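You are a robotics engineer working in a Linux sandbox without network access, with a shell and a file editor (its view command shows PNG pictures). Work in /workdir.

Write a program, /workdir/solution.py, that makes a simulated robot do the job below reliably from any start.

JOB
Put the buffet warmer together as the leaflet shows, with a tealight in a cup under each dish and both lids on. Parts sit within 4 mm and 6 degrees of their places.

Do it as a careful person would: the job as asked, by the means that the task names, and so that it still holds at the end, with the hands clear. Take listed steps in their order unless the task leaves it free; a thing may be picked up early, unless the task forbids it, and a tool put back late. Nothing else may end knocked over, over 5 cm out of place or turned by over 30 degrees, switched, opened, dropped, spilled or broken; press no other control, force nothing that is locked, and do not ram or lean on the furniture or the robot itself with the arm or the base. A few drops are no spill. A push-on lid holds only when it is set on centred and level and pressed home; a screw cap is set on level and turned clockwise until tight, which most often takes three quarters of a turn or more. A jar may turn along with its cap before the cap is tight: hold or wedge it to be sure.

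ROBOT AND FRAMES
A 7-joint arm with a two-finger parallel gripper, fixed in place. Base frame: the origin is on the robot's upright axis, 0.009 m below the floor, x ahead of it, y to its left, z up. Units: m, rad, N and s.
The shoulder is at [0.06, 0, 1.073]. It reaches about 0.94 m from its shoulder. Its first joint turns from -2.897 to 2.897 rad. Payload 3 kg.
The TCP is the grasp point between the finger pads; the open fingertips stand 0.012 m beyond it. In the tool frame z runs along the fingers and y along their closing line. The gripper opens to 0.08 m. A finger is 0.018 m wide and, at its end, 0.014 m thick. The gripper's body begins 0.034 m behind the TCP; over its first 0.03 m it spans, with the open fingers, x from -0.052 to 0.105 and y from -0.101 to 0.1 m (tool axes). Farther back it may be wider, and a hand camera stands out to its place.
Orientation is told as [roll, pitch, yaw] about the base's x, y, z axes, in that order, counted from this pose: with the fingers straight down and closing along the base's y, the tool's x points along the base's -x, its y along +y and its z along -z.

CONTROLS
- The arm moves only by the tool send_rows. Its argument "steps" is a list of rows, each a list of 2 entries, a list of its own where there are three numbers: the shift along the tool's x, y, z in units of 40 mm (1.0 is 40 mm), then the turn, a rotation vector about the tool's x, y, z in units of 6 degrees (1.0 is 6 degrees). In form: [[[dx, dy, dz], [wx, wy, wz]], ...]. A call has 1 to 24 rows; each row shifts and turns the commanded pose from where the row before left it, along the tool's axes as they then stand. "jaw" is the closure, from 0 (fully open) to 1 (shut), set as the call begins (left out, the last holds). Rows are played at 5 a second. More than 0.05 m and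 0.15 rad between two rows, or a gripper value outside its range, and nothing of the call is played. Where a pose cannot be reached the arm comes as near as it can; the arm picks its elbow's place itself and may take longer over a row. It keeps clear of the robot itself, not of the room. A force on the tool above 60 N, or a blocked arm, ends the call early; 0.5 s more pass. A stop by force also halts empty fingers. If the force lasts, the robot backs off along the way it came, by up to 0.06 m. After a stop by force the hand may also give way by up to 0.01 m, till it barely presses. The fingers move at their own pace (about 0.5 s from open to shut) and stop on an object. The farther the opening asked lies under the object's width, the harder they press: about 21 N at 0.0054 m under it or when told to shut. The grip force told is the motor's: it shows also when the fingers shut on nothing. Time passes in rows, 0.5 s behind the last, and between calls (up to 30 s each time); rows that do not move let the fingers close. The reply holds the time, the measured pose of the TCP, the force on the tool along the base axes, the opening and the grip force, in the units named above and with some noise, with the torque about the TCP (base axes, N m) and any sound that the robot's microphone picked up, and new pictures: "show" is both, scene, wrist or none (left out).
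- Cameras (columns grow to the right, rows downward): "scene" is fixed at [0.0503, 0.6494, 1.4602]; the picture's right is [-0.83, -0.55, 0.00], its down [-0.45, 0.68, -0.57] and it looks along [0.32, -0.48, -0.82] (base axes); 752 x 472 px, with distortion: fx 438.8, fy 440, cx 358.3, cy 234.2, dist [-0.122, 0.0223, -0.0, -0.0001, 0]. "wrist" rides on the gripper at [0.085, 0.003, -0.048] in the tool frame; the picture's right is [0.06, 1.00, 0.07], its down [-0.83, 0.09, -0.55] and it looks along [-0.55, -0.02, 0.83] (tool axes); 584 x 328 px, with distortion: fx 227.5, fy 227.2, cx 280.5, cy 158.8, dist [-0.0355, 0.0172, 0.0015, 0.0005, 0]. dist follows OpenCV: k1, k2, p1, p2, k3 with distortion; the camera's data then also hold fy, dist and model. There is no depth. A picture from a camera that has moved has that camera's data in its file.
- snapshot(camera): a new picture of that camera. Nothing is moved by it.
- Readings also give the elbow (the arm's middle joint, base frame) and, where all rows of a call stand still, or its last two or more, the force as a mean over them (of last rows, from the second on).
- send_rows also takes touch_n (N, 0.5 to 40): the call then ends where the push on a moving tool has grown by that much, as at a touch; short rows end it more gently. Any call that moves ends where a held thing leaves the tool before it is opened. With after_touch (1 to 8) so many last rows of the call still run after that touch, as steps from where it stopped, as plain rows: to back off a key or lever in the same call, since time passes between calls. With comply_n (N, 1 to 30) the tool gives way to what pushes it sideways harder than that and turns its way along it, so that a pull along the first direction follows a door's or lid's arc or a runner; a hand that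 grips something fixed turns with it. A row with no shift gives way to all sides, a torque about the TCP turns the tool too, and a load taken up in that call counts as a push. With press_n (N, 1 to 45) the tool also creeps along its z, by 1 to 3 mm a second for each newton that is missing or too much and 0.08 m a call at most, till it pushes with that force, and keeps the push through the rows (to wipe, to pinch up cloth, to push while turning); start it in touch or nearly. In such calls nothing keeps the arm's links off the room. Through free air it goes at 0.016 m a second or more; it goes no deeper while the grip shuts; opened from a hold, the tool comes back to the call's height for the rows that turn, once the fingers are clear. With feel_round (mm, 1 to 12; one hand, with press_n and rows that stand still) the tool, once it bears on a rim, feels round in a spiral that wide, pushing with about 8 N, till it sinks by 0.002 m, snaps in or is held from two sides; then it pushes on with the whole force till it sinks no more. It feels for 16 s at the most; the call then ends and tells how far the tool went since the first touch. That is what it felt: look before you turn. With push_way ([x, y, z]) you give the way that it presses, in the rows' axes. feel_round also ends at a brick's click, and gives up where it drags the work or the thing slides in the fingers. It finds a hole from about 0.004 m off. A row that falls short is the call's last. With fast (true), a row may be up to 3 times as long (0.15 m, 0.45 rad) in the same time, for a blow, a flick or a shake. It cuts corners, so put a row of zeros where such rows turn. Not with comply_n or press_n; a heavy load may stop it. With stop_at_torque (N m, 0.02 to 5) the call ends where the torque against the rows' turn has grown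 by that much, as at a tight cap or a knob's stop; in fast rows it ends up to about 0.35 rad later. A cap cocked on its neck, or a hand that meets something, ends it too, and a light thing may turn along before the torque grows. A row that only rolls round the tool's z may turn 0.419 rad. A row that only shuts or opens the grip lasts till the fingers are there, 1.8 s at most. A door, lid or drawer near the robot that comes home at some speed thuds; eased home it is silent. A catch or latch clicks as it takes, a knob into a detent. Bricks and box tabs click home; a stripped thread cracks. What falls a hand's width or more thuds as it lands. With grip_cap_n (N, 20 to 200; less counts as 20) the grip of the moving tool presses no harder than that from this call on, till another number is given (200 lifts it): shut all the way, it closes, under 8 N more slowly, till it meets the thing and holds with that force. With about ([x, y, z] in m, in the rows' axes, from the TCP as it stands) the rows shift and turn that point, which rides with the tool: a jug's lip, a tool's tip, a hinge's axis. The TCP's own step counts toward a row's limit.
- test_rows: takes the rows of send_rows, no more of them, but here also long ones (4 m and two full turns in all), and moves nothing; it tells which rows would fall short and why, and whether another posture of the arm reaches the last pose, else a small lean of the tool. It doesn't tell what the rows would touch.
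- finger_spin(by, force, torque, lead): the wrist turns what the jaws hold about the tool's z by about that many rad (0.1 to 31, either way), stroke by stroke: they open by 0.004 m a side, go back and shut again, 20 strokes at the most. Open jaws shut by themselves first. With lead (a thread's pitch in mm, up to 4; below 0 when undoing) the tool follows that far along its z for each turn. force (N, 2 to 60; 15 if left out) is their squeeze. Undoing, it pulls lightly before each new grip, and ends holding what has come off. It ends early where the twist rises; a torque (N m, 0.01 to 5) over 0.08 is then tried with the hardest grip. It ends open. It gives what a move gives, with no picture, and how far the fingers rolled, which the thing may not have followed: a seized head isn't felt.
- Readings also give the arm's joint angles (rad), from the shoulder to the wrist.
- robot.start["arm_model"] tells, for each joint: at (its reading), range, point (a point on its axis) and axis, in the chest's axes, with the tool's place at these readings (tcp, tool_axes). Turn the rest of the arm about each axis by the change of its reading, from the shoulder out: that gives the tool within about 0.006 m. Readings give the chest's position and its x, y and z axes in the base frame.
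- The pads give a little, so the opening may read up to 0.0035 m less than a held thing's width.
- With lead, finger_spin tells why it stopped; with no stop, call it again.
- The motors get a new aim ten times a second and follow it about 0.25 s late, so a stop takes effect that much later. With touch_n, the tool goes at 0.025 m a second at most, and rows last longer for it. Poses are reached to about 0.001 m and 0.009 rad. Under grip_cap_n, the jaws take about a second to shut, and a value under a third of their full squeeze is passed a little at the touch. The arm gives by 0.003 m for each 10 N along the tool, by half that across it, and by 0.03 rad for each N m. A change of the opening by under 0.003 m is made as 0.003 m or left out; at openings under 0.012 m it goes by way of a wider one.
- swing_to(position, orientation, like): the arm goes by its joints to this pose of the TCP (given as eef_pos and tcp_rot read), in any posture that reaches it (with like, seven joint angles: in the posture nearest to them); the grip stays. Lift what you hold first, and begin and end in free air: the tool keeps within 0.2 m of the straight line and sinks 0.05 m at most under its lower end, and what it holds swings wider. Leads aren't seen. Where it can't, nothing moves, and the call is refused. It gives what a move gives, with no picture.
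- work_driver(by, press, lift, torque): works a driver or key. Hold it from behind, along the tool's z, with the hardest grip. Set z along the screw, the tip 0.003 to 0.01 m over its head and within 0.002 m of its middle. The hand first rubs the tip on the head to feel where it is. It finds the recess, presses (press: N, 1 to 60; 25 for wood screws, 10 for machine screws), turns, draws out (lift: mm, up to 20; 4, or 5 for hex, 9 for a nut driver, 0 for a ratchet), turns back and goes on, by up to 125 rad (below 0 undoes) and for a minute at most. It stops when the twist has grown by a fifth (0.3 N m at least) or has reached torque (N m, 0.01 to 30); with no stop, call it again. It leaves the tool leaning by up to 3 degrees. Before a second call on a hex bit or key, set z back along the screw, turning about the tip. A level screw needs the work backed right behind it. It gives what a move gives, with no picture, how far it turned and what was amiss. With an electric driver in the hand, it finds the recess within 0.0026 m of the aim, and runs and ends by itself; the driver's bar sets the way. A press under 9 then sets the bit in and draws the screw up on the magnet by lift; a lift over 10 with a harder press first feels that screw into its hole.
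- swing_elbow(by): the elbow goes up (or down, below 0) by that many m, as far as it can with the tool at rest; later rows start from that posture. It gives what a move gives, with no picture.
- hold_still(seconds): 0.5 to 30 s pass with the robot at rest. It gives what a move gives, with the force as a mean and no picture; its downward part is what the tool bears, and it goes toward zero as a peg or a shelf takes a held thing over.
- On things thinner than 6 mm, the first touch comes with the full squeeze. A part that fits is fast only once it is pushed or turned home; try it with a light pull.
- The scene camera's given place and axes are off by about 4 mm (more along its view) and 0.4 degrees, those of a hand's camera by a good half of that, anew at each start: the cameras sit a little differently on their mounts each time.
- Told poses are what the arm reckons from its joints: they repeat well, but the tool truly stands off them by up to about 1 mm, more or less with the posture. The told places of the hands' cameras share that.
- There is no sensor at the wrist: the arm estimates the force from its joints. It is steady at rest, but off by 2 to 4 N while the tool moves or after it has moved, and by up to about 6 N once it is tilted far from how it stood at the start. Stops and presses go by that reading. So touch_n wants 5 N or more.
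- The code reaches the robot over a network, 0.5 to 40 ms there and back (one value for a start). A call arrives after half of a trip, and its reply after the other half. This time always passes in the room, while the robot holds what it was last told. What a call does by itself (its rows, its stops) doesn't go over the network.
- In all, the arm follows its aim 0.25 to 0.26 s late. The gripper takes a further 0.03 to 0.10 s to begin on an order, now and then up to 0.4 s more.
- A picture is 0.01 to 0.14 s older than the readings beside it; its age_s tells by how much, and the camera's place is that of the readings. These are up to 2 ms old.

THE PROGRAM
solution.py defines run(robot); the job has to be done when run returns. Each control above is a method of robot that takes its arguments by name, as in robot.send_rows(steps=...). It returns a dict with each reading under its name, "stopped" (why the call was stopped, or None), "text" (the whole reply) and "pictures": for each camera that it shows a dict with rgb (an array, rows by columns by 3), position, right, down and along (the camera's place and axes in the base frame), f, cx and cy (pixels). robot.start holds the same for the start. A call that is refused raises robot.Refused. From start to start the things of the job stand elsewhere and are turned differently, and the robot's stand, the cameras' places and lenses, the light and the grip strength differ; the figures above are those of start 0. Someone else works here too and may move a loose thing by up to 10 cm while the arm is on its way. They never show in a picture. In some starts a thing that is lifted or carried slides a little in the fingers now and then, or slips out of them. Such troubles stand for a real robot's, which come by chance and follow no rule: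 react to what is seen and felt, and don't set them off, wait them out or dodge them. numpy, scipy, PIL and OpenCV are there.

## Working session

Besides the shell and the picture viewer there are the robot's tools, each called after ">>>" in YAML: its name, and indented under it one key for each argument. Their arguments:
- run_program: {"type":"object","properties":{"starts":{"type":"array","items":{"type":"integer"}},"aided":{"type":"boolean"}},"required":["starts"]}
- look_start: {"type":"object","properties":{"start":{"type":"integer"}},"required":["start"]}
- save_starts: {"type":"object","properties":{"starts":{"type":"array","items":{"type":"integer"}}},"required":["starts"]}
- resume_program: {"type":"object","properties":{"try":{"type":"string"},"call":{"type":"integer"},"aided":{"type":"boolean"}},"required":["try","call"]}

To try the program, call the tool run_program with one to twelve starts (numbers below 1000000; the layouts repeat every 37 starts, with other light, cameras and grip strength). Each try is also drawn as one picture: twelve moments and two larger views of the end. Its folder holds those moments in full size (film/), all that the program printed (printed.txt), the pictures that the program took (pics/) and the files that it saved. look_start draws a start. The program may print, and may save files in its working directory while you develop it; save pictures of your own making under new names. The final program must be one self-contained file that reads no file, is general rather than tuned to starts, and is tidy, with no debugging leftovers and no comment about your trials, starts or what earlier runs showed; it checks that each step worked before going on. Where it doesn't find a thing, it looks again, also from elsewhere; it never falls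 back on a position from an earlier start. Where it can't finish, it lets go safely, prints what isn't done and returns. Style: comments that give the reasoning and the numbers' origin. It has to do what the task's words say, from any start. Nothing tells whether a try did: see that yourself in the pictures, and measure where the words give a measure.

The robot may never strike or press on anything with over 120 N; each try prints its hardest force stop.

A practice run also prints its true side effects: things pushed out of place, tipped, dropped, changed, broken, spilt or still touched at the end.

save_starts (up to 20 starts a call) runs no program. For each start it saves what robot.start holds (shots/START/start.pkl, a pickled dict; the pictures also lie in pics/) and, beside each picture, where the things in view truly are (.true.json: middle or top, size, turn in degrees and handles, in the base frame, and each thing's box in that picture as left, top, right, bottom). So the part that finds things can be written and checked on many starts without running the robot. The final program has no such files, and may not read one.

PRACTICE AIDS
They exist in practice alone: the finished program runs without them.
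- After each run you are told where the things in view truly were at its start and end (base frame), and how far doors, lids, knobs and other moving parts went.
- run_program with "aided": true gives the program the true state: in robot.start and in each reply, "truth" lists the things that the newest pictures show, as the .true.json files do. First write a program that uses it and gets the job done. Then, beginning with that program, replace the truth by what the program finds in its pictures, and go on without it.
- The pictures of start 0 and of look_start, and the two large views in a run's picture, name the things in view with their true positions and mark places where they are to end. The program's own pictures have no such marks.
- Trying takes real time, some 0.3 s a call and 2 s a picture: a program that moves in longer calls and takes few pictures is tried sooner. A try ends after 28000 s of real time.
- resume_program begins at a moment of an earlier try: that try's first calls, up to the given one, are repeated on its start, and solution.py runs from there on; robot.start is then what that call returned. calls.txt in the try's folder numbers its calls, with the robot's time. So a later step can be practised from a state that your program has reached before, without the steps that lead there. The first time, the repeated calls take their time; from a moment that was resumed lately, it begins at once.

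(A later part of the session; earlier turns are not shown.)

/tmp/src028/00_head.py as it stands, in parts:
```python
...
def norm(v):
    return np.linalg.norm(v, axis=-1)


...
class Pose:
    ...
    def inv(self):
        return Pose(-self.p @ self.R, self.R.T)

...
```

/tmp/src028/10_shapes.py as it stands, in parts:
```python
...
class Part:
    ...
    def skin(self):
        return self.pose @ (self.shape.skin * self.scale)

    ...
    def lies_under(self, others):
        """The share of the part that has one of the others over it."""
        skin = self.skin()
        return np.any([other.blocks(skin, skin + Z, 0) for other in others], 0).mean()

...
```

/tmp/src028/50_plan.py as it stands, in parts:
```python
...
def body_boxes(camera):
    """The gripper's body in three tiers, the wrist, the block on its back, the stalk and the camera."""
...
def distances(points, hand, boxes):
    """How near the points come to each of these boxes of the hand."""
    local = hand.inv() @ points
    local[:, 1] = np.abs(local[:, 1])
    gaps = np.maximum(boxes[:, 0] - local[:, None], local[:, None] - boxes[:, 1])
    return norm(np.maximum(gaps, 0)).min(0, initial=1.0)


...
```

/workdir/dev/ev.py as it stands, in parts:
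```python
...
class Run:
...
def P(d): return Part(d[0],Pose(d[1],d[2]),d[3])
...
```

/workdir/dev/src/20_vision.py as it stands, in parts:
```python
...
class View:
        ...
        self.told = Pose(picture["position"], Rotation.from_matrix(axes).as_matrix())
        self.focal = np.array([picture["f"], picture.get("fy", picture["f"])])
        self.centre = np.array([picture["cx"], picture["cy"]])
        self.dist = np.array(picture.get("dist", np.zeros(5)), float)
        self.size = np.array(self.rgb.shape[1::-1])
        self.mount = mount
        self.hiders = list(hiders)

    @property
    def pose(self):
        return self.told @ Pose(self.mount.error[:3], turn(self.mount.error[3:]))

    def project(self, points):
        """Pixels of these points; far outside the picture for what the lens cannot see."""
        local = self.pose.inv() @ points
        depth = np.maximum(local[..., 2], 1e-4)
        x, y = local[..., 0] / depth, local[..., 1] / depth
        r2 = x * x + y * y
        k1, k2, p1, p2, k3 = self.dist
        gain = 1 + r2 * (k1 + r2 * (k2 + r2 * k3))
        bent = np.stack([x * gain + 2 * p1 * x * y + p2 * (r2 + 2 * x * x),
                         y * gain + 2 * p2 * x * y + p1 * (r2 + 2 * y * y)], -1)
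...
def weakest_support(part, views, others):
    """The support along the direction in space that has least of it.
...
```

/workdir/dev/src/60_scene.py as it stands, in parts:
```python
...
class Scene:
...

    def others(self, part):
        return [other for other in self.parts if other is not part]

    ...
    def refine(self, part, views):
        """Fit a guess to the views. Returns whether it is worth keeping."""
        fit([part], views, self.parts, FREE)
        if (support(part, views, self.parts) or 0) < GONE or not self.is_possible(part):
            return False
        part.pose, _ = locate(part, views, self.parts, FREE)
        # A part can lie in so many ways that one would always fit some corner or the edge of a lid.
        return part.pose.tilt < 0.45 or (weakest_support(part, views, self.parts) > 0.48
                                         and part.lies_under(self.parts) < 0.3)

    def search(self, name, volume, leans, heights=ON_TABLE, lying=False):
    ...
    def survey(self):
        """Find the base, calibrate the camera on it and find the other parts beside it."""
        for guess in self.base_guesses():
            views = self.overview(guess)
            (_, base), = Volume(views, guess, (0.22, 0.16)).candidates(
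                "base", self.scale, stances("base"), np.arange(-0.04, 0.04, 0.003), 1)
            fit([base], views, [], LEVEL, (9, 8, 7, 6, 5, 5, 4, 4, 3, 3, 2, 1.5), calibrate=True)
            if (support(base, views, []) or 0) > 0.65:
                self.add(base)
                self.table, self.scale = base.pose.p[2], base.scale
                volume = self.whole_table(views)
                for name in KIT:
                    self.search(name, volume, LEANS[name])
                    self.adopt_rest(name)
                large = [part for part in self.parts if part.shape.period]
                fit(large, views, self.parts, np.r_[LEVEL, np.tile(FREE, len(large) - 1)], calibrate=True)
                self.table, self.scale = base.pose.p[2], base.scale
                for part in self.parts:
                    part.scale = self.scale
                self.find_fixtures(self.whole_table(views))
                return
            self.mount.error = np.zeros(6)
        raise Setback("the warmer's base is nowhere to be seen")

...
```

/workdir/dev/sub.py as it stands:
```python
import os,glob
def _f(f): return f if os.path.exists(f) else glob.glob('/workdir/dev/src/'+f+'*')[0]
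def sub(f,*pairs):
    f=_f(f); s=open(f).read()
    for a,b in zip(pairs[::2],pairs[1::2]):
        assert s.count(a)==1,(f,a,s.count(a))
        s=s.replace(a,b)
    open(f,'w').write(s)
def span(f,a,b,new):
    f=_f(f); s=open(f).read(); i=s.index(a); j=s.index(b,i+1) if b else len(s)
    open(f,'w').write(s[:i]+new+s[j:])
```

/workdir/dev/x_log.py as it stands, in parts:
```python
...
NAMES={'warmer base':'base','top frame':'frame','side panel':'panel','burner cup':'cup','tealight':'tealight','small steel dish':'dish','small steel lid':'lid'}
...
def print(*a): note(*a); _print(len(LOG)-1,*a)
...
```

```bash
cd /workdir/dev; cat > /tmp/e.py <<'EOF'
from sub import *
sub('60','''        return part.pose.tilt < 0.45 or (weakest_support(part, views, self.parts) > 0.48
                                         and part.lies_under(self.parts) < 0.3)
''','''        return part.pose.tilt < 0.45 or (weakest_support(part, views, self.parts) > 0.48
                                         and part.lies_under(self.large_parts) < 0.3)
''','''    def others(self, part):
''','''    @property
    def large_parts(self):
        return [part for part in self.parts if part.shape.period]

    def others(self, part):
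''','''                large = [part for part in self.parts if part.shape.period]
''','''                large = self.large_parts
''')
EOF
PYTHONPATH=. python3 /tmp/e.py; python3 t27.py 028_start74 233 tealight | head -3; cd ../runs/028_start45; cut -c1-180 notes.txt | awk '$1>=160' | grep -v STOCK | head -75
```

```text
missing [] 8.286613941192627
0.50 tealight err [ 0.8 -1.2 -0.5] tilt 88/90 sup 0.88 weak 0.70 under 0.38
0.45 tealight err [ 1.5 -1.6 -4.8] tilt 166/90 sup 0.55 weak 0.32 under 0.58
161   down True [0.1, -0.1, -0.6] [-1.9 -1.1  2.2]
170 track tealight 2 0.94 [-0.1, 0.1, -0.0] err [0.7, -0.5, 0.9] tilt 1.9/0
170   seat tealight [0.2, -0.2, 0.4] tilt 1.9 yaw 28.9
176 track tealight 2 0.90 [-0.1, -0.1, 0.1] err [0.3, 0.3, 0.6] tilt 0.9/0
176 PICK tealight cost 0.02 [0.0, 0.0, 21.2] lean [0. 0. 0.] q [0.59 0.56 0.   2.18 0.02 0.41 0.16] ('cup', 0)
180 track tealight 1 0.80 [0.4, 0.0, 0.0] err [0.7, 0.3, 0.6] tilt 0.9/0
183   held 0.0337 23.7 [ 0.84   0.576 -0.222  2.176  0.29   0.433 -0.03 ]
185   in hand tealight 0.88 [0.1, 0.1, -0.0] [-0.  -1.6 -0. ] foot [-0.5, 0.1, -0.1] 0.0337 err [-0.2, 0.1, 0.5] tilt 0.8/0 before err [-0.4, -0.0, 0.4] tilt 0.9/0
189   in hand tealight 0.76 [0.5, -0.1, 0.0] [ 0.1 -0.1 -0. ] foot [0.4, -0.1, 0.0] 0.0337 err [0.1, -1.0, 0.4] tilt 0.1/1 before err [0.1, -0.6, 0.4] tilt 0.1/1
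189 track cup 1 0.95 [-0.3, -2.2, -0.0] err [0.2, 0.1, 0.8] tilt 1.2/0
192   down True [-0.5, -0.1, -1.7] [ 0.1 -0.6 -1.7]
201 track panel 2 0.42 [0.0, 0.0, 0.0] err [19.6, 47.3, 0.7] tilt 0.2/0
201 Setback: a panel is not where it should be.
212 stock: missing [] [('panel', 'err [0.8, -0.2, 0.1] tilt 94.6/94')] 7s
217 track tealight 2 0.97 [0.0, -0.1, 0.0] err [0.8, -0.3, 0.4] tilt 1.4/0
217   seat tealight [0.3, -0.1, 0.3] tilt 1.4 yaw 33.6
223 track panel 2 0.84 [0.0, 0.0, -0.0] err [-0.2, -0.0, 0.6] tilt 0.1/0
223 PICK panel cost 0.10 [0.0, 0.0, 75.8] lean [0. 0. 0.] q [ 0.65  0.72  0.    1.68 -0.    0.74  1.31] ('base', 0)
227 track panel 1 0.80 [-0.0, 0.1, 0.0] err [-0.2, 0.1, 0.6] tilt 0.1/0
231   held 0.0027 24.3 [ 1.026  0.785 -0.438  1.66   0.428  0.796  1.073]
233   in hand panel 0.75 [0.0, 0.3, 0.2] [-0.1  0.2  0. ] foot [0.3, 0.4, 0.2] 0.0027 err [-0.3, 0.0, -0.3] tilt 0.1/0 before err [-0.4, -0.3, -0.1] tilt 0.1/0
237   in hand panel 0.85 [-0.6, -0.1, 0.7] [0.1 0.2 0. ] foot [-0.3, -0.2, 0.7] 0.0027 err [0.2, 0.1, -0.6] tilt 0.0/0 before err [-0.2, -0.2, 0.1] tilt 0.2/0
237 track base 1 0.95 [-0.5, 0.1, -0.0] err [0.2, -0.4, 0.6] tilt 0.1/0
241   down True [0.5, 0.4, -0.2] [ 0.  -2.7  0. ]
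250 track panel 2 0.87 [0.0, 0.0, 0.0] err [0.0, -0.0, 0.4] tilt 0.2/0
250   seat panel [-0.2, 0.3, -0.2] tilt 0.2 yaw 0.3
255 track panel 2 0.96 [0.0, 0.0, -0.0] err [0.4, -0.4, 0.2] tilt 94.3/94
255 PICK panel cost 6.06 [-31.4, 12.2, 97.4] lean [   0. -110.    0.] q [ 0.67  1.32  0.    0.84  0.13  0.73 -0.41] ('board', 0)
259 track panel 1 0.93 [-0.3, -0.2, 0.0] err [0.1, -0.6, 0.2] tilt 94.3/94
262   held 0.0197 23.8 [ 0.707  1.316 -0.068  0.84   0.216  0.738 -0.44 ]
264   in hand panel 0.87 [0.6, 0.3, -0.0] [-0.   0.2 -0. ] foot [0.5, 0.3, -0.5] 0.0197 err [-0.4, -0.8, 0.4] tilt 94.4/94 before err [0.1, -0.4, 0.3] tilt 94.2/94
267   in hand panel 0.9 [-0.2, -0.1, -0.0] [ 0.   0.1 -0. ] foot [-0.2, -0.1, -0.1] 0.0197 err [-0.9, -1.1, 0.5] tilt 89.8/90 before err [-1.0, -1.2, 0.4] tilt 89.8/90
274   down True [0.1, -0.0, 0.7] [ 1.3 -1.8  4.1]
283 track panel 2 0.84 [1.2, 1.3, 1.1] err [-0.0, 0.0, 0.6] tilt 90.3/90
283 track panel 2 0.84 [-0.0, -0.0, 0.0] err [-0.0, 0.0, 0.6] tilt 90.3/90
283 Setback: the panel does not yet sit right.
293 stock: missing [] [] 2s
299 track panel 2 0.95 [-0.0, -0.0, -0.0] err [-0.1, -0.2, 0.5] tilt 89.9/90
299 PICK panel cost 2.60 [31.4, 9.4, 103.4] lean [  0. -60.   0.] q [ 0.84  1.28  0.    0.75 -0.32  1.53 -0.59] ('base', 0)
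303 track panel 1 0.70 [-0.1, 0.6, 0.0] err [-0.3, 0.4, 0.5] tilt 89.9/90
307   held 0.0194 24.1 [ 0.916  1.306 -0.19   0.723 -0.134  1.539 -0.649]
308    send_rows stopped in row 3: the held thing left the tool; the commanded pose is  [0.5802, 0.4829, 0.7817] [0.8, 0.8, -0.5] 0.0
308 Setback: the part slipped out of the fingers.
318 track panel 4 0.75 [3.5, -2.0, -9.9] err [0.1, -0.1, 0.4] tilt 90.4/90
318 stock: missing [] [] 2s
324 track panel 2 0.95 [-0.0, -0.0, 0.0] err [0.0, -0.2, 0.6] tilt 90.6/90
324 PICK panel cost 3.33 [31.4, 9.4, 103.4] lean [  0. -60.   0.] q [ 0.84  1.24  0.    0.83 -0.34  1.5  -0.62] ('base', 0)
328 track panel 1 0.75 [-0.7, 0.6, -0.0] err [-0.4, 0.4, 0.6] tilt 90.6/90
331   held 0.0194 24.2 [ 0.942  1.272 -0.22   0.794 -0.134  1.501 -0.686]
332    send_rows stopped in row 3: the held thing left the tool; the commanded pose is  [0.5783, 0.4807, 0.7807] [1.8, -1.8, -1.1] 0.0
332 Setback: the part slipped out of the fingers.
342 track panel 4 0.42 [0.0, 0.0, 0.0] err [1.9, 13.6, 10.5] tilt 90.5/90
365 stock: missing [] [('panel', 'err [-0.0, 0.6, 0.3] tilt 90.2/90')] 123s
370 track panel 2 0.91 [-0.0, 0.0, -0.0] err [-0.1, 0.4, 0.8] tilt 90.2/90
370 PICK panel cost 6.60 [31.4, 12.8, 97.4] lean [  0. -55.   0.] q [ 0.85  1.12  0.    1.06 -0.44  1.42 -0.66] ('base', 0)
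374 track panel 1 0.75 [-0.4, 0.2, -0.0] err [-0.3, 0.6, 0.8] tilt 90.2/90
381   held 0.0194 23.6 [ 1.018  1.145 -0.281  1.061 -0.192  1.389 -0.759]
382    send_rows stopped in row 3: the held thing left the tool; the commanded pose is  [0.5704, 0.4574, 0.7852] [1.9, -0.9, 1.5] 0.0
382 Setback: the part slipped out of the fingers.
392 track panel 4 0.43 [0.0, 0.0, 0.0] err [0.7, 7.4, 10.6] tilt 90.2/90
415 stock: missing [] [('panel', 'err [0.4, 0.3, 0.4] tilt 90.0/90')] 129s
420 track panel 2 0.94 [0.0, 0.0, 0.0] err [0.3, 0.1, 0.5] tilt 90.1/90
420 PICK panel cost 7.60 [31.4, 12.8, 97.7] lean [  0. -50.   0.] q [ 0.87  1.11  0.    1.11 -0.53  1.43 -0.68] ('base', 0)
424 track panel 1 0.78 [-0.5, 0.3, 0.0] err [-0.1, 0.4, 0.5] tilt 90.1/90
428   held 0.0194 23.0 [ 1.091  1.14  -0.361  1.124 -0.208  1.37  -0.813]
430   in hand panel 0.86 [3.2, 0.2, 2.3] [ -0.4 -15.8   0.1] foot [-19.3, 0.9, 18.1] 0.0194 err [-0.0, -0.5, 0.4] tilt 74.3/75 before err [0.8, -1.7, 13.0] tilt 90.1/75
431    send_rows stopped in row 6: the held thing left the tool; the commanded pose is  [0.5657, 0.448, 0.8403] [2.8, -1.7, -1.1] 0.0
431 Setback: the part slipped out of the fingers.
442 track panel 4 0.26 [0.0, 0.0, 0.0] err [-3.1, 3.7, 53.7] tilt 74.3/90
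442 stock: missing [] [('panel', 'err [0.6, -0.3, 0.3] tilt 90.3/90')] 7s
448 track tealight 2 0.93 [1.3, -1.6, -0.0] err [-0.4, -0.4, 0.9] tilt 1.9/0
448 track panel 2 0.80 [0.0, -0.0, -0.1] err [0.4, -0.3, 0.2] tilt 90.2/90
448 PICK panel cost 10.05 [31.4, 12.7, 97.5] lean [  0. -60.   0.] q [ 0.82  1.03  0.    1.22 -0.41  1.28 -0.66] ('base', 0)
452 track panel 1 0.70 [-0.1, 0.3, 0.0] err [0.4, -0.0, 0.2] tilt 90.2/90
455   held 0.0194 23.8 [ 1.1    1.082 -0.417  1.227 -0.024  1.234 -0.833]
```

```bash
cd /workdir/runs/028_start45; cut -c1-150 notes.txt | awk '$1>=455' | grep -v "STOCK\|stock:\|held 0\|send_rows stopped" | grep -v "track panel [124]" | head -90; cd ../../dev; python3 - <<'EOF'
from ev import *
R=Run('028_start45'); last={}
for n,l in enumerate(R.LOG):
    for t in l[2].get('truth') or []:
        nm=NAMES.get(t['name'])
        if nm=='base' or (nm=='panel' and n<215):
            k=(nm,); c=np.array(t['centre'])
            if all(norm(c-o)>.0015 for o in last.get(k,[])): print(n,nm,c.round(4),t['tilt'],t['yaw']); last.setdefault(k,[]).append(c)
EOF
```

```text
456 Setback: the part slipped out of the fingers.
494 track cup 2 0.68 [2.3, 0.1, -0.0] err [2.4, -0.8, 1.2] tilt 1.0/0
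494 track tealight 2 0.90 [-2.7, 0.6, 0.0] err [-0.9, 0.2, 0.9] tilt 1.9/0
494 PICK panel cost 9.49 [31.4, 12.6, 98.0] lean [  0. -45.   0.] q [ 0.88  1.25  0.    0.86 -0.54  1.63 -0.68] ('base', 0)
504   in hand panel 0.84 [2.8, 0.1, 3.4] [ -0.2 -17.    0. ] foot [-22.9, 0.4, 17.6] 0.0197 err [-0.0, -0.3, -0.0] tilt 73.1/73 before err [0.5, -1.6,
505 Setback: the part slipped out of the fingers.
515 track cup 4 0.75 [-2.4, -0.1, 0.0] err [0.4, -0.5, 1.3] tilt 1.0/0
515 track tealight 4 0.95 [2.8, -0.7, -0.0] err [-0.2, -0.1, 0.9] tilt 1.9/0
543 track cup 2 0.64 [1.6, 0.9, 0.0] err [1.8, 0.2, 1.3] tilt 1.0/0
543 track tealight 2 0.90 [-2.2, -0.2, 0.0] err [-0.9, 0.4, 1.0] tilt 1.9/0
543 PICK panel cost 4.52 [31.4, 9.4, 103.4] lean [  0. -60.   0.] q [ 0.8   1.07  0.    1.15 -0.37  1.33 -0.63] ('base', 0)
551 Setback: the fingers missed the panel.
561 track cup 4 0.61 [-0.1, -0.3, -0.0] err [1.4, -1.2, 1.3] tilt 1.0/0
567 PICK panel cost 1.63 [-31.4, 6.5, 100.3] lean [  0. -90.   0.] q [ 0.65  0.97  0.    1.37 -0.02  0.79 -1.01] ('board', 0)
581   in hand panel 0.93 [0.6, 0.2, -0.4] [-0.5 -0.8  0. ] foot [0.5, 0.3, 0.8] 0.0197 err [-0.5, -0.3, 0.7] tilt 89.7/90 before err [-0.3, 0.2, 0.7] 
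584   in hand panel 0.9 [0.0, -0.2, -0.0] [-0.1 -0.1  0. ] foot [0.0, -0.1, 0.1] 0.0197 err [-0.1, -0.4, -0.1] tilt 90.1/90 before err [-0.3, -0.4, -0
586   down True [0.3, -0.2, 0.8] [-0.8 -0.8  0.2]
595 Setback: the panel does not yet sit right.
611 PICK panel cost 4.71 [31.4, 9.4, 103.4] lean [  0. -60.   0.] q [ 0.84  1.29  0.    0.73 -0.31  1.55 -0.59] ('base', 0)
625   in hand panel 0.87 [3.1, 0.2, 0.1] [ -0.2 -14.7   0. ] foot [-14.9, 0.5, 19.8] 0.0194 err [0.3, 0.3, 0.6] tilt 74.9/75 before err [0.5, -1.1, 12
626 Setback: the part slipped out of the fingers.
664 PICK panel cost 1.58 [-31.4, 6.5, 100.3] lean [  0. -90.   0.] q [ 0.7   1.1   0.    1.12 -0.    0.92 -0.81] ('board', 0)
677   in hand panel 0.9 [0.3, -0.2, 0.2] [ 0.1 -0.3 -0. ] foot [0.2, -0.2, 0.9] 0.0201 err [-0.1, -0.5, 0.6] tilt 89.9/90 before err [-0.3, -0.3, 1.2]
680   in hand panel 0.91 [0.1, 0.4, 0.1] [ 0.1 -0.1 -0. ] foot [0.1, 0.4, 0.3] 0.0201 err [0.6, -0.3, 0.5] tilt 90.0/90 before err [0.9, -0.1, 0.7] ti
687   down True [0.1, -0.0, 0.8] [ 0.8 -1.1  1.2]
696 Setback: the panel does not yet sit right.
712 PICK panel cost 5.88 [31.4, 9.4, 103.4] lean [  0. -60.   0.] q [ 0.84  1.3   0.    0.71 -0.31  1.56 -0.59] ('base', 0)
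724   in hand panel 0.89 [2.6, 0.0, 0.0] [  0.  -14.9  -0. ] foot [-15.4, -0.0, 20.0] 0.0194 err [0.1, 0.6, 0.2] tilt 75.3/75 before err [0.0, -1.1, 1
725 Setback: the part slipped out of the fingers.
763 PICK panel cost 2.59 [-31.4, 6.5, 100.3] lean [  0. -90.   0.] q [ 0.7   1.09  0.    1.13  0.    0.92 -0.86] ('board', 0)
773   in hand panel 0.88 [-0.4, 0.0, 0.3] [ 0.3 -0.5 -0. ] foot [-0.4, -0.0, 1.3] 0.0197 err [0.6, 0.2, 0.4] tilt 89.4/90 before err [0.6, -0.2, 1.3] 
776   in hand panel 0.9 [-0.0, -0.2, -0.1] [ 0.1 -0.1  0. ] foot [-0.0, -0.2, 0.1] 0.0197 err [0.6, 0.1, -0.3] tilt 90.1/91 before err [0.4, 0.1, -0.2
782   down True [-0.2, -0.0, 1.3] [ 0.1 -3.   0.7]
791 track cup 2 0.70 [-1.9, 1.6, 0.0] err [-1.2, 1.5, 1.3] tilt 1.0/0
791 track tealight 2 0.90 [1.8, -1.1, -0.0] err [-0.6, 0.4, 0.9] tilt 1.9/0
791 Setback: the panel does not yet sit right.
807 PICK panel cost 7.36 [31.4, 9.4, 103.4] lean [  0. -60.   0.] q [ 0.84  1.31  0.    0.71 -0.33  1.56 -0.56] ('base', 0)
821   in hand panel 0.83 [-0.7, -0.3, 0.0] [ 0.4 -0.1 -0. ] foot [-0.8, -0.7, 0.0] 0.0194 err [-0.4, 0.8, -0.6] tilt 90.7/90 before err [-1.0, 0.1, -0
824   in hand panel 0.88 [0.2, 0.1, 0.6] [ 0.2 -0.3 -0. ] foot [-0.2, -0.2, 1.0] 0.0194 err [-1.3, -1.3, 0.5] tilt 0.3/1 before err [-0.8, -1.7, 0.8] 
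828   down True [0.7, -0.9, 1.1] [ 0.4 -2.8  7.7]
837   seat panel [-0.1, 1.6, 0.3] tilt 2.0 yaw 0.0
842 PICK panel cost 0.10 [0.0, 0.0, 75.8] lean [0. 0. 0.] q [ 1.13  0.83  0.    1.47 -0.06  0.85  0.15] ('base', 0)
864 PICK panel cost 0.07 [0.0, 0.0, 75.8] lean [0. 0. 0.] q [ 0.79  0.88  0.    1.39  0.06  0.88 -0.25] ('base', 0)
895 track frame 2 0.87 [0.0, -0.0, -0.0] err [0.0, -0.8, 1.4] tilt 0.1/0
895 PICK frame cost 0.02 [125.7, 0.0, 17.5] lean [0. 0. 0.] q [1.24 0.64 0.   2.06 0.   0.44 0.51] ('base', 0)
899 track frame 1 0.89 [-0.1, 0.3, -0.1] err [-0.1, -0.6, 1.3] tilt 0.1/0
904   in hand frame 0.91 [-0.7, 0.1, 1.0] [-0.3 -0.1 -0. ] foot [-0.8, 0.2, 1.6] 0.0075 err [0.3, -0.8, 0.9] tilt 0.9/1 before err [-0.2, -1.4, 2.5] t
905 Setback: the part slipped out of the fingers.
915 track frame 4 0.21 [0.0, 0.0, 0.0] err [6.6, -6.2, 95.8] tilt 0.9/0
920 track tealight 2 0.89 [-1.4, -1.5, -0.0] err [-0.7, -1.3, 1.2] tilt 1.4/0
920 track frame 2 0.91 [-0.0, 0.0, 0.0] err [0.1, -0.3, 1.3] tilt 0.2/0
920 PICK frame cost 0.08 [-125.7, 0.0, 17.5] lean [0. 0. 0.] q [0.81 0.52 0.   2.32 0.   0.3  0.08] ('base', 0)
924 track frame 1 0.83 [0.0, -0.4, -0.1] err [0.1, -0.6, 1.2] tilt 0.2/0
929   in hand frame 0.85 [0.5, 0.4, -0.5] [ 0.4 -0.   0. ] foot [0.4, 0.3, 0.3] 0.0075 err [0.6, -0.6, 0.7] tilt 0.3/0 before err [1.2, -0.6, 1.1] til
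932   in hand frame 0.92 [-0.4, 0.1, 0.4] [ 0.   0.  -0.1] foot [-0.2, 0.1, 0.5] 0.0075 err [-0.3, -0.6, 0.9] tilt 0.5/0 before err [-0.4, -0.9, 1.4] 
932 track base 1 0.83 [-1.1, 0.6, 0.0] err [-0.6, 0.3, 0.8] tilt 0.2/0
939   down False [0.9, 0.2, 11.5] [-0.4 -2.8 -2.8]
939   down False [0.9, 0.2, 11.5] [-0.4 -2.8 -2.8]
942   in hand frame 0.9 [-0.2, -0.1, 0.2] [-0.1 -0.1 -0.1] foot [-0.0, -0.1, -0.0] 0.0075 err [0.4, -0.4, 0.2] tilt 0.1/0 before err [0.3, -0.3, 0.2] 
942 track base 1 0.83 [1.3, -1.0, 0.0] err [0.7, -0.7, 0.8] tilt 0.2/0
944   down True [0.4, 0.7, 0.0] [ 0.5 -3.   0.6]
945   in hand frame 0.94 [-0.1, -0.1, -0.4] [ 0.   0.1 -0. ] foot [0.1, -0.1, -0.4] 0.0075 err [0.1, -0.3, 0.4] tilt 0.2/0 before err [-0.0, -0.2, 0.0
945 track base 1 0.92 [-0.4, 0.5, 0.0] err [0.3, -0.3, 0.8] tilt 0.2/0
945   down True [0.8, 0.0, 0.5] [ 0.6 -2.9  1.2]
954 track tealight 2 0.86 [1.4, 1.8, 0.0] err [0.6, -0.5, 1.2] tilt 1.4/0
954 track frame 2 0.89 [0.0, 0.0, -0.0] err [0.6, -0.1, 0.1] tilt 0.2/0
954   seat frame [-0.9, -0.7, 0.2] tilt 0.2 yaw -0.1
959 track dish 2 0.86 [-0.0, 0.0, -0.0] err [0.4, -0.2, 0.1] tilt 0.1/0
959 PICK dish cost 0.07 [-44.4, 0.0, 50.4] lean [0. 0. 0.] q [ 1.45  1.1   0.    1.04  0.    1.   -1.04] ('frame', 0)
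963 track dish 1 0.85 [-0.2, -0.3, -0.0] err [0.3, -0.6, 0.1] tilt 0.1/0
968   in hand dish 0.78 [-0.7, 0.4, 0.9] [ 0.5 -0.   0. ] foot [-0.7, -0.1, 0.5] 0.0119 err [0.1, -0.1, 0.1] tilt 1.6/2 before err [0.7, -0.4, 0.6] ti
972   in hand dish 0.83 [-0.2, 0.1, -0.5] [-0.2 -0.4  0. ] foot [-0.5, 0.3, -0.3] 0.0119 err [0.5, 0.6, 0.5] tilt 4.2/4 before err [0.5, 0.1, 0.2] til
972 track frame 1 0.80 [-0.5, -0.2, 0.1] err [0.1, -0.3, 0.2] tilt 0.2/0
979   down True [0.9, -1.1, 0.2] [ 0.4 -3.2  0.7]
988 track base 2 0.61 [0.7, -0.7, -0.0] err [1.2, -0.8, 0.8] tilt 0.2/0
988 track dish 2 0.82 [0.0, 0.0, -0.0] err [0.5, 0.4, 0.2] tilt 0.3/0
988   seat dish [0.4, 1.1, -0.3] tilt 0.3 yaw -0.1
993 track dish 2 0.91 [-0.0, 0.0, -0.0] err [0.7, -0.4, 0.0] tilt 0.3/0
993 PICK dish cost 0.13 [44.4, 0.0, 50.4] lean [0. 0. 0.] q [ 1.59  1.06  0.    1.12 -0.01  0.96 -1.42] ('frame', 0)
997 track dish 1 0.89 [-0.3, -0.3, 0.0] err [0.4, -0.7, 0.0] tilt 0.3/0
1002   in hand dish 0.79 [-0.2, -0.6, 0.4] [-1.1 -0.1  0. ] foot [-0.2, 0.4, -0.4] 0.0119 err [0.5, -0.2, 0.3] tilt 0.7/1 before err [0.7, -0.3, -0.1]
1006   in hand dish 0.84 [-0.1, 0.2, -0.1] [ 0.3 -0.7 -0. ] foot [-0.6, -0.0, 0.2] 0.0119 err [0.6, 0.1, 0.1] tilt 4.6/5 before err [0.5, -0.2, 0.2] t
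1006 track frame 1 0.77 [-0.4, -0.4, 0.0] err [-0.2, -0.8, 0.2] tilt 0.2/0
1008   down True [-0.4, -0.6, -0.2] [ 0.1 -2.7  3.8]
1017 track dish 2 0.88 [1.2, -0.5, -1.8] err [1.2, 0.2, -1.3] tilt 1.3/0
1017 track dish 2 0.87 [0.0, 0.2, -0.1] err [1.2, 0.4, -1.3] tilt 1.4/0
1017   seat dish [-0.9, 0.1, -1.7] tilt 1.4 yaw -0.4
1017 Setback: the dish does not yet sit right.
1034 track dish 2 0.88 [1.9, -0.3, -1.9] err [1.7, -0.0, -1.3] tilt 2.4/0
1034   seat dish [-1.4, 0.1, -1.7] tilt 2.4 yaw -0.4
0 base [0.453 0.59  0.75 ] 0 -33.0
0 panel [0.603 0.409 0.795] 0 142.0
0 panel [0.623 0.457 0.795] 0 147.0
85 base [0.469 0.586 0.75 ] 0 -32.0
118 panel [0.651 0.501 0.743] 94 147.0
1041 base [0.47  0.588 0.75 ] 0 -33.0
```

```bash
cd /workdir/runs/028_start45; cut -c1-190 notes.txt | awk '$1>=60 && $1<=128'; echo; cut -c1-170 notes.txt | awk '$1>=837 && $1<=890';echo;  cut -c1-170 notes.txt | awk '$1>=1034'
```

```text
 61 track cup 2 0.87 [0.8, -1.5, -2.6] err [0.1, -0.4, 0.4] tilt 0.5/0
 61 track cup 2 0.86 [0.1, 0.0, -0.0] err [0.1, -0.4, 0.4] tilt 0.5/0
 61 PICK cup cost 0.03 [0.0, 0.0, 14.3] lean [0. 0. 0.] q [ 0.36  0.74  0.    1.87 -0.02  0.53  0.12] ('base', 0)
 65 track cup 1 0.94 [0.2, 0.1, 0.0] err [0.3, -0.3, 0.4] tilt 0.5/0
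 73   held 0.0435 23.8 [ 0.775  0.81  -0.415  1.847  0.527  0.593 -0.227]
 75   in hand cup 0.98 [0.4, 0.3, -0.2] [-0.3 -0.3 -0. ] foot [0.4, 0.3, -0.2] 0.0435 err [0.3, 0.3, 0.2] tilt 0.4/0 before err [0.7, 0.1, 0.0] tilt 0.7/0
 79   in hand cup 0.99 [-0.9, 0.1, 0.6] [0.  0.5 0. ] foot [-0.7, 0.0, 0.6] 0.0425 err [-0.4, -0.4, 0.9] tilt 0.6/1 before err [-0.5, -1.2, 1.5] tilt 0.2/1
 79 track base 1 0.88 [0.2, -0.3, 0.0] err [0.7, -0.6, 0.7] tilt 0.1/0
 85    send_rows stopped in row 2: the held thing left the tool; the commanded pose is  [0.4983, 0.559, 0.7708] [2.1, -2.2, 2.1] 0.0044
 85 Setback: the part slipped out of the fingers.
 87 STOCK
 95 track base 4 0.28 [0.0, 0.0, 0.0] err [-15.3, 3.4, 0.7] tilt 0.1/0
 95 track cup 4 0.33 [0.0, 0.0, 0.0] err [-14.4, 5.9, 1.1] tilt 1.0/0
 95 track cup 4 0.39 [0.0, 0.0, 0.0] err [-18.9, 3.7, 8.1] tilt 0.1/6
 95 track base 4 0.28 [0.0, 0.0, 0.0] err [-15.3, 3.4, 0.7] tilt 0.1/0
 95 track cup 4 0.33 [0.0, 0.0, 0.0] err [-14.4, 5.9, 1.1] tilt 1.0/0
 95 stock: missing [] [('base', 'err [0.6, -0.6, 0.5] tilt 0.1/0'), ('cup', 'err [1.9, -1.1, -1.4] tilt 166.9/6'), ('cup', 'err [0.5, -0.3, 1.2] tilt 2.1/0')] 39s
100 track cup 2 0.89 [-1.1, 0.0, 2.8] err [0.2, -0.7, 1.2] tilt 173.1/6
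100 track cup 2 0.88 [-0.0, 0.0, -0.1] err [0.6, -0.7, 1.1] tilt 1.0/0
100   seat cup [-0.3, 0.7, 0.3] tilt 1.0 yaw 36.2
106 track cup 2 0.84 [0.2, -0.2, -0.3] err [-0.1, -0.7, 0.9] tilt 4.6/6
106   seat cup [-3.3, 0.3, 2.2] tilt 4.6 yaw 83.6
106 PICK cup cost 0.63 [0.0, 0.0, 14.3] lean [0. 0. 0.] q [ 0.9   0.96  0.    1.41 -0.11  0.79  1.64] ('base', 0)
111 track cup 1 0.88 [0.3, -0.1, 0.1] err [0.3, -0.8, 1.0] tilt 4.6/6
115   held 0.0428 23.4 [ 1.344  1.08  -0.592  1.381  0.583  0.876  1.295]
117   in hand cup 0.99 [0.5, 0.4, 0.5] [-0.1 -1.3 -0. ] foot [0.2, 0.4, 0.5] 0.0428 err [0.0, -0.7, -0.0] tilt 5.9/6 before err [0.0, -1.2, 0.5] tilt 4.6/6
119   in hand cup 0.95 [0.0, -0.0, -0.7] [0.1 0.1 0. ] foot [0.0, -0.1, -0.7] 0.0428 err [0.2, -0.2, 0.6] tilt 0.2/0 before err [0.2, -0.2, -0.2] tilt 0.3/0
119 track base 1 0.84 [-0.1, -0.2, 0.2] err [0.5, -1.0, 0.7] tilt 0.1/0
122   down True [-0.1, -0.6, -0.8] [ 1.2 -1.4  0.6]

837 track panel 2 0.84 [-0.0, -0.0, -0.0] err [0.2, -0.4, 1.0] tilt 2.0/2
837   seat panel [-0.1, 1.6, 0.3] tilt 2.0 yaw 0.0
842 track panel 2 0.90 [0.0, 0.1, 0.0] err [0.4, 0.1, 0.6] tilt 2.4/2
842 PICK panel cost 0.10 [0.0, 0.0, 75.8] lean [0. 0. 0.] q [ 1.13  0.83  0.    1.47 -0.06  0.85  0.15] ('base', 0)
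846 track panel 1 0.88 [-0.8, -1.3, -0.0] err [-0.4, -1.2, 0.6] tilt 2.4/2
849   held 0.0027 24.2 [ 1.496  0.901 -0.469  1.457  0.422  0.895 -0.105]
859 track panel 2 0.89 [0.3, -0.6, 0.2] err [0.9, 0.0, 0.7] tilt 2.2/2
864 track panel 2 0.87 [0.1, 0.7, -0.2] err [0.2, 0.3, 0.8] tilt 2.5/2
864 PICK panel cost 0.07 [0.0, 0.0, 75.8] lean [0. 0. 0.] q [ 0.79  0.88  0.    1.39  0.06  0.88 -0.25] ('base', 0)
868 track panel 1 0.63 [1.1, 2.2, 0.0] err [1.3, 2.5, 0.8] tilt 2.5/2
871   held 0.0031 24.0 [ 1.145  0.96  -0.482  1.351  0.534  0.96  -0.468]
885 track panel 2 0.85 [-0.0, -0.2, -0.5] err [-0.0, -0.1, 0.3] tilt 0.2/0
890 track panel 2 0.88 [-0.0, -0.1, 0.1] err [0.5, -0.0, 0.9] tilt 0.1/0

1034 track dish 2 0.88 [1.9, -0.3, -1.9] err [1.7, -0.0, -1.3] tilt 2.4/0
1034   seat dish [-1.4, 0.1, -1.7] tilt 2.4 yaw -0.4
1034 PICK dish cost 2.71 [0.0, -52.2, 50.4] lean [0. 0. 0.] q [ 1.04  0.63  0.    1.78 -0.06  0.72 -1.48] ('frame', 0)
1038 track dish 1 0.82 [-0.2, 0.0, 0.0] err [1.5, -0.0, -1.3] tilt 2.4/0
1042 Setback: the fingers missed the dish.
1044 STOCK
1053 track base 4 0.56 [0.7, 2.3, 0.0] err [0.3, 0.3, 0.8] tilt 0.2/0
1053 track dish 4 0.76 [1.7, 1.4, 0.0] err [0.7, -0.3, 0.3] tilt 0.3/0
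1053 track dish 4 0.82 [0.4, 3.2, 1.3] err [0.7, -0.0, -0.0] tilt 0.6/0
1053 stock: missing [] [] 3s
1059 track dish 2 0.86 [-0.0, -0.0, 0.0] err [0.2, -0.3, 0.5] tilt 0.3/0
1059   seat dish [-0.4, 1.3, 0.2] tilt 0.3 yaw 0.1
1064 track lid 2 0.92 [0.0, -0.0, 0.0] err [0.1, -0.1, -0.0] tilt 0.7/0
1064 PICK lid cost 0.02 [0.0, 0.0, 28.6] lean [0. 0. 0.] q [ 1.43  0.69  0.    1.9  -0.01  0.54  0.37] ('dish', 0)
1068 track lid 1 0.89 [0.2, -0.1, 0.1] err [0.3, -0.3, 0.1] tilt 0.7/0
1076   held 0.0207 24.1 [ 2.014  0.822 -0.597  1.859  0.71   0.67  -0.084]
1078   in hand lid 0.89 [0.8, 0.5, -0.5] [0.2 0.1 0.1] foot [0.8, 0.4, -0.5] 0.0207 err [-0.6, -0.6, 0.4] tilt 0.6/0 before err [0.2, -0.1, -0.1] tilt 0.7/0
1082   in hand lid 0.85 [-0.8, -0.4, 0.1] [-0.2  0.5 -0.2] foot [-0.6, -0.3, 0.1] 0.0207 err [0.4, -0.0, 0.6] tilt 0.6/1 before err [0.0, -0.7, 0.7] tilt 0.3/1
1082 track frame 1 0.88 [-0.1, -0.7, 0.0] err [-0.4, -1.4, 0.0] tilt 0.1/0
1082 track dish 1 0.73 [-1.1, -0.4, -0.0] err [0.4, -0.7, 0.5] tilt 0.3/0
1084   down True [-0.4, 0.5, 0.4] [ 1.3 -2.1  4.5]
1092 track lid 2 0.86 [-0.0, -0.0, -0.0] err [0.8, -0.5, 0.2] tilt 0.4/0
1092   seat lid [-0.7, -0.0, 0.2] tilt 0.4 yaw 0.1
1098 track dish 2 0.87 [2.9, 0.2, 0.0] err [2.9, -1.4, 0.4] tilt 0.4/0
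1098 track lid 2 0.76 [-0.0, -0.0, 0.0] err [0.6, -0.3, 0.9] tilt 9.7/10
1098 PICK lid cost 0.65 [0.0, 0.0, 29.4] lean [-0. -5. -0.] q [1.24 0.85 0.   1.61 0.1  0.62 1.78] ('dish', 0)
1102 track lid 1 0.74 [0.3, 0.2, -0.1] err [1.0, -0.1, 0.9] tilt 9.7/10
1107   held 0.0207 23.2 [ 1.871  1.091 -0.805  1.532  1.03   0.909  1.312]
1109   in hand lid 0.82 [-0.6, 0.2, -0.0] [-0.4 -0.   0.1] foot [-0.6, 0.3, -0.0] 0.0207 err [0.5, -0.3, 0.4] tilt 9.7/10 before err [-0.1, -0.2, 0.4] tilt 9.7/10
1113   in hand lid 0.9 [0.2, -0.1, 0.1] [-0.  -0.   0.2] foot [0.2, -0.0, 0.1] 0.0207 err [-0.1, -0.1, 0.1] tilt 0.1/0 before err [0.2, -0.1, 0.2] tilt 0.2/0
1113 track frame 1 0.88 [0.6, 1.1, -0.0] err [-0.0, -0.6, -0.0] tilt 0.1/0
1113 track dish 1 0.81 [-2.0, 0.2, -0.0] err [1.6, 0.1, 0.4] tilt 0.4/0
1120   down True [-0.1, 0.7, 0.6] [-0.2 -3.3  3.7]
1128 track lid 2 0.87 [-0.0, 0.0, 0.0] err [0.5, -0.4, 0.4] tilt 0.3/0
1128   seat lid [-0.3, 0.1, 0.5] tilt 0.3 yaw -0.1
1133 track base 2 0.89 [1.8, -1.3, 0.0] err [3.1, -1.1, 0.8] tilt 0.2/0
1133 track frame 2 0.93 [-1.8, 1.4, 0.1] err [-0.1, -0.5, 0.1] tilt 0.2/0
1133 track lid 2 0.84 [0.0, -0.0, 0.1] err [0.5, -0.4, 0.6] tilt 0.4/0
1133 PICK lid cost 0.00 [0.0, 0.0, 28.6] lean [0. 0. 0.] q [ 0.89  0.78  0.    1.45 -0.    0.91 -0.12] ('dish', 0)
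1136 track lid 1 0.84 [-0.3, -0.3, -0.0] err [0.2, -0.8, 0.5] tilt 0.4/0
1139   held 0.0207 23.7 [ 1.41   0.929 -0.712  1.422  0.654  1.026 -0.449]
1152 track lid 2 0.87 [0.1, 0.2, -0.6] err [0.2, 0.1, -0.1] tilt 0.4/0
1157 track frame 2 0.93 [-0.1, 0.1, -0.1] err [-0.4, -0.5, 0.0] tilt 0.1/0
1157 PICK frame cost 0.71 [125.7, 0.0, 17.5] lean [0. 0. 0.] q [ 1.13  0.8   0.    1.44 -0.    0.9   0.14] ('base', 0)
1161 track frame 1 0.85 [0.0, -0.5, 0.0] err [-0.4, -1.0, 0.0] tilt 0.1/0
1165   held 0.0075 24.3 [ 1.637  0.937 -0.682  1.419  0.641  1.011 -0.182]
1179 track frame 2 0.94 [-0.1, 0.1, -0.2] err [0.5, -0.6, 0.1] tilt 0.1/0
1179 The buffet warmer is complete.
1182 c 1,-1,z16 0,0,z16|t -1,-1,z25 1,-0,z25|p 2,2,z63t2 1,0,z63t1|f 3,2,z122|d 2,1,z88 4,0,z88|l 4,1,z123 2,1,z123
1182 cpu 953.492402378
```

```bash
cd /workdir/dev; python3 ev.py 028_start45:track:1133:base 028_start45:track:988:base; cat t19.py
```

```text
from ev import *
for r in sys.argv[1:]:
    R=Run(r); e=[e for e in R.EV if e[0]=='track'][-1]; O=[P(d) for d in [e[3]]+e[4]]; b=[p for p in O if p.name=='base'][0]
    Bs=[(n,t) for n,l in enumerate(R.LOG) for t in l[2].get('truth') or [] if t['name']=='warmer base']; B=Bs[-1][1]
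    bp=upright(b.pose.p,np.radians(B['yaw'])+wrap(b.pose.yaw-np.radians(B['yaw']),np.pi)); tp=Pose(B['centre'],bp.R)
    s=''
    for nm in('frame','dish','lid'):
        for p in O:
            if p.name==nm:
                t=next(t for t in (R.truth(n,p) for n in range(len(R.LOG)-1,0,-1)) if t and norm(t['centre']-p.middle())<.02)
                a=bp.inv()@p.middle()*1000; c=tp.inv()@t['centre']*1000; x=np.sign(a[0])*57*b.scale*(nm!='frame')
                s+=' %s %.1f,%.1f(%.1f,%.1f)'%(nm[0],a[0]-x,a[1],c[0]-x,c[1])
    print(r[9:],Bs[0][1]['centre']==B['centre'],s)
```

View /workdir/view/ev.png

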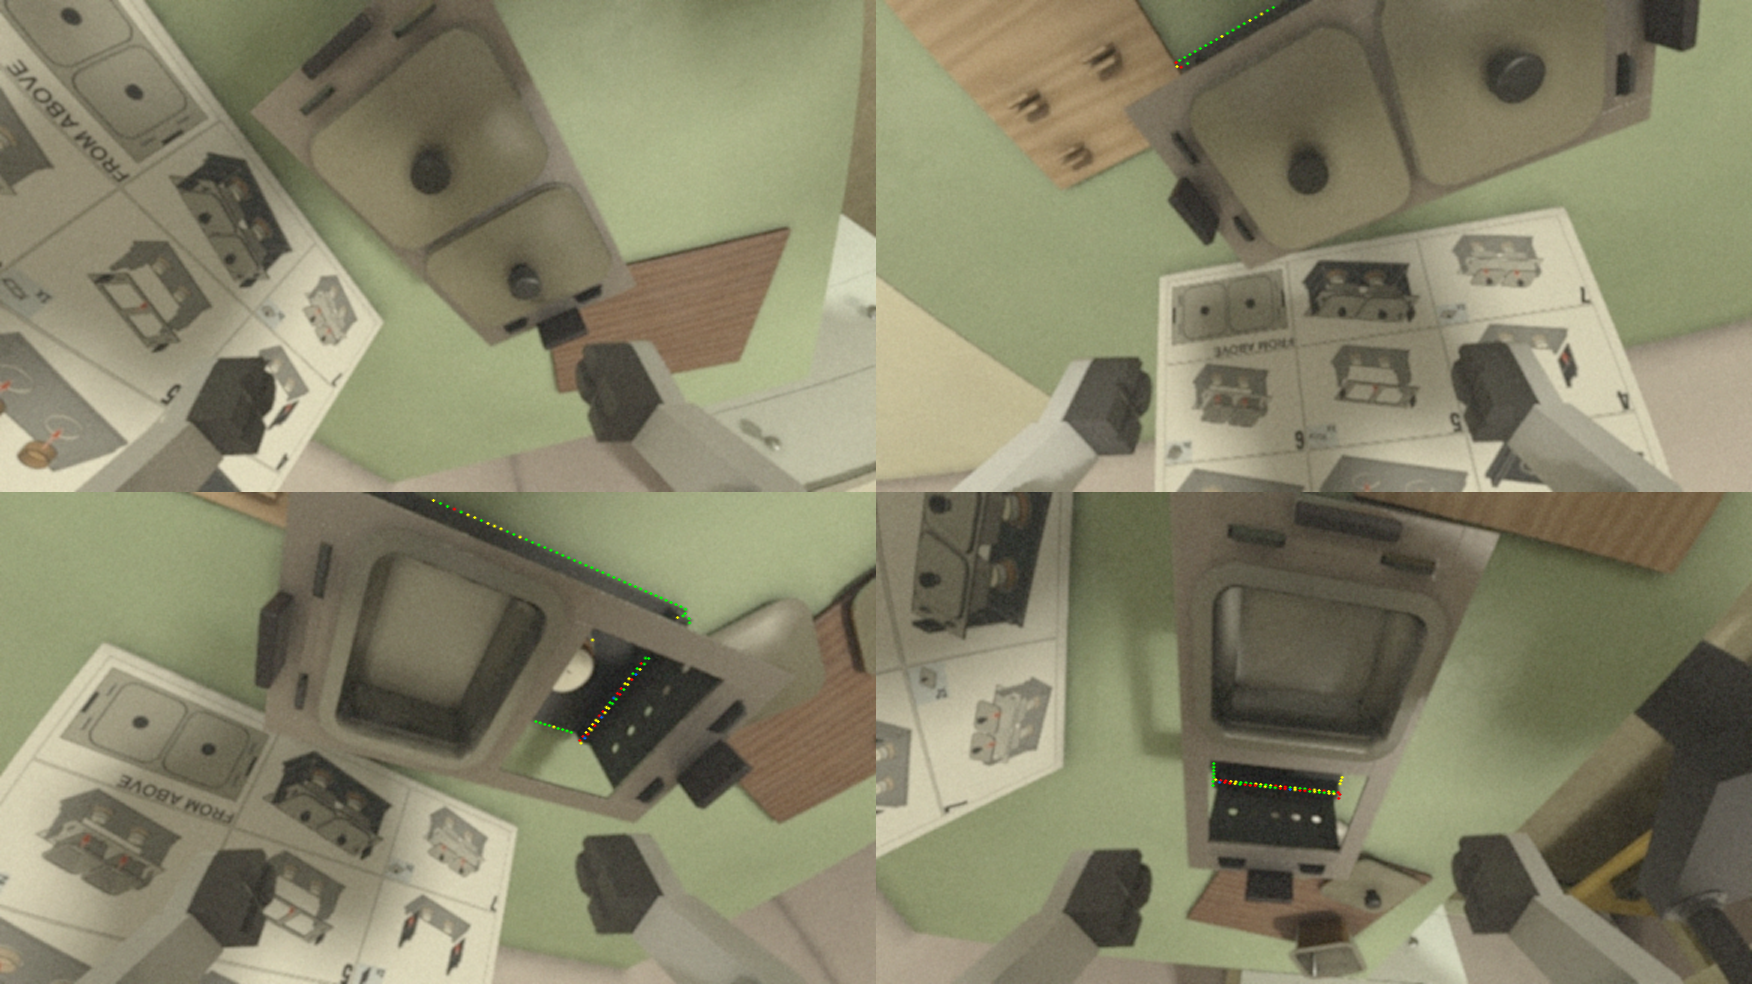

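```bash
cd /workdir/dev; cat > t29.py <<'EOF'
from ev import *
tot=0
for d in sorted(glob.glob('../runs/*/log.pkl')):
    try: LOG,EV=pickle.load(open(d,'rb'))
    except Exception: continue
    B=[(n,np.array(t['centre'])) for n,l in enumerate(LOG) for t in l[2].get('truth') or [] if t['name']=='warmer base']
    tot+=bool(B)
    m=[(n0,n,round(norm(c-c0)*1e3)) for (n0,c0),(n,c) in zip(B,B[1:]) if norm(c-c0)>.0016]
    if m: print(d[8:-8],m)
print(tot)
R=Run('028_start45'); e=R.EV[0]; pan=[P(d) for d in e[4] if d[0]=='panel']
cam=R.pose(0).inv()@R.LOG[0][2]['pictures']['wrist']['position']
for n in range(85,123):
    h=R.pose(n); T=[(t['centre'],t['tilt']) for t in R.LOG[n][2].get('truth') or [] if t['name']=='side panel']
    print(n,h.p.round(3),[round(distances(p.skin(),h,body_boxes(cam)).min()*1e3) for p in pan],[t[1] for t in T],len(R.LOG[n][2]['pictures']),end=' | ')
EOF
python3 t29.py; grep -h -i "leant\|hardest" ../runs/028_*/printed.txt | sort | uniq -c; python3 - <<'EOF'
import pickle,glob,re,collections
C=collections.Counter()
for d in sorted(glob.glob('/workdir/runs/028*/log.pkl')):
    LOG,EV=pickle.load(open(d,'rb'))
    for n,l in enumerate(LOG):
        t=l[2].get('text','')
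        for m in re.findall(r'[^\n]*(?:leant|hardest|sound|heard|thud)[^\n]*',t): print(d[-15:-8],n,m[:110])
EOF
```

```text
020_start55 [(296, 297, 2)]
028_start45 [(84, 85, 16), (1040, 1041, 2)]
75
85 [0.498 0.559 0.771] [20, 65] [0, 0] 0 | 86 [0.498 0.559 0.968] [161, 178] [0, 0] 0 | 87 [0.498 0.559 0.968] [161, 178] [0, 0] 0 | 88 [0.453 0.564 0.98 ] [209, 208] [0, 0] 0 | 89 [0.453 0.564 0.98 ] [209, 207] [0, 0] 1 | 90 [0.491 0.514 0.98 ] [168, 172] [0, 0] 0 | 91 [0.49  0.514 0.98 ] [168, 172] [0, 0] 1 | 92 [0.543 0.549 0.979] [174, 173] [0, 0] 0 | 93 [0.543 0.549 0.979] [174, 174] [0, 0] 1 | 94 [0.52 0.6  0.98] [175, 193] [0, 0] 0 | 95 [0.52 0.6  0.98] [175, 193] [0, 0] 1 | 96 [0.52 0.6  0.98] [175, 193] [0, 0] 0 | 97 [0.435 0.609 0.898] [139, 151] [0, 0] 0 | 98 [0.435 0.609 0.898] [139, 151] [0, 0] 1 | 99 [0.423 0.602 0.899] [131, 143] [0, 0] 0 | 100 [0.423 0.602 0.898] [131, 143] [0, 0] 1 | 101 [0.423 0.602 0.908] [138, 150] [0, 0] 0 | 102 [0.423 0.602 0.908] [138, 150] [0, 0] 0 | 103 [0.522 0.545 0.899] [101, 103] [0, 0] 0 | 104 [0.522 0.545 0.899] [101, 103] [0, 0] 1 | 105 [0.528 0.559 0.899] [101, 97] [0, 0] 0 | 106 [0.528 0.559 0.899] [101, 97] [0, 0] 1 | 107 [0.528 0.559 0.899] [101, 97] [0, 0] 0 | 108 [0.518 0.556 0.899] [98, 96] [0, 0] 0 | 109 [0.516 0.555 0.899] [117, 131] [0, 0] 0 | 110 [0.517 0.556 0.802] [43, 73] [0, 0] 0 | 111 [0.517 0.556 0.802] [43, 73] [0, 0] 1 | 112 [0.517 0.555 0.781] [41, 70] [0, 0] 0 | 113 [0.517 0.556 0.782] [41, 71] [0, 0] 0 | 114 [0.517 0.556 0.763] [41, 71] [0, 0] 0 | 115 [0.516 0.556 0.763] [41, 71] [0, 0] 0 | 116 [0.516 0.556 0.788] [41, 71] [0, 0] 0 | 117 [0.516 0.556 0.788] [41, 71] [0, 0] 1 | 118 [0.516 0.558 0.792] [41, 29] [0, 94] 0 | 119 [0.516 0.558 0.792] [41, 29] [0, 94] 1 | 120 [0.515 0.557 0.772] [39, 26] [0, 94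] 0 | 121 [0.515 0.557 0.771] [38, 27] [0, 94] 0 | 122 [0.514 0.557 0.763] [37, 27] [0, 94] 0 | start45 87 heard: thud
start74 185 heard: thud
```

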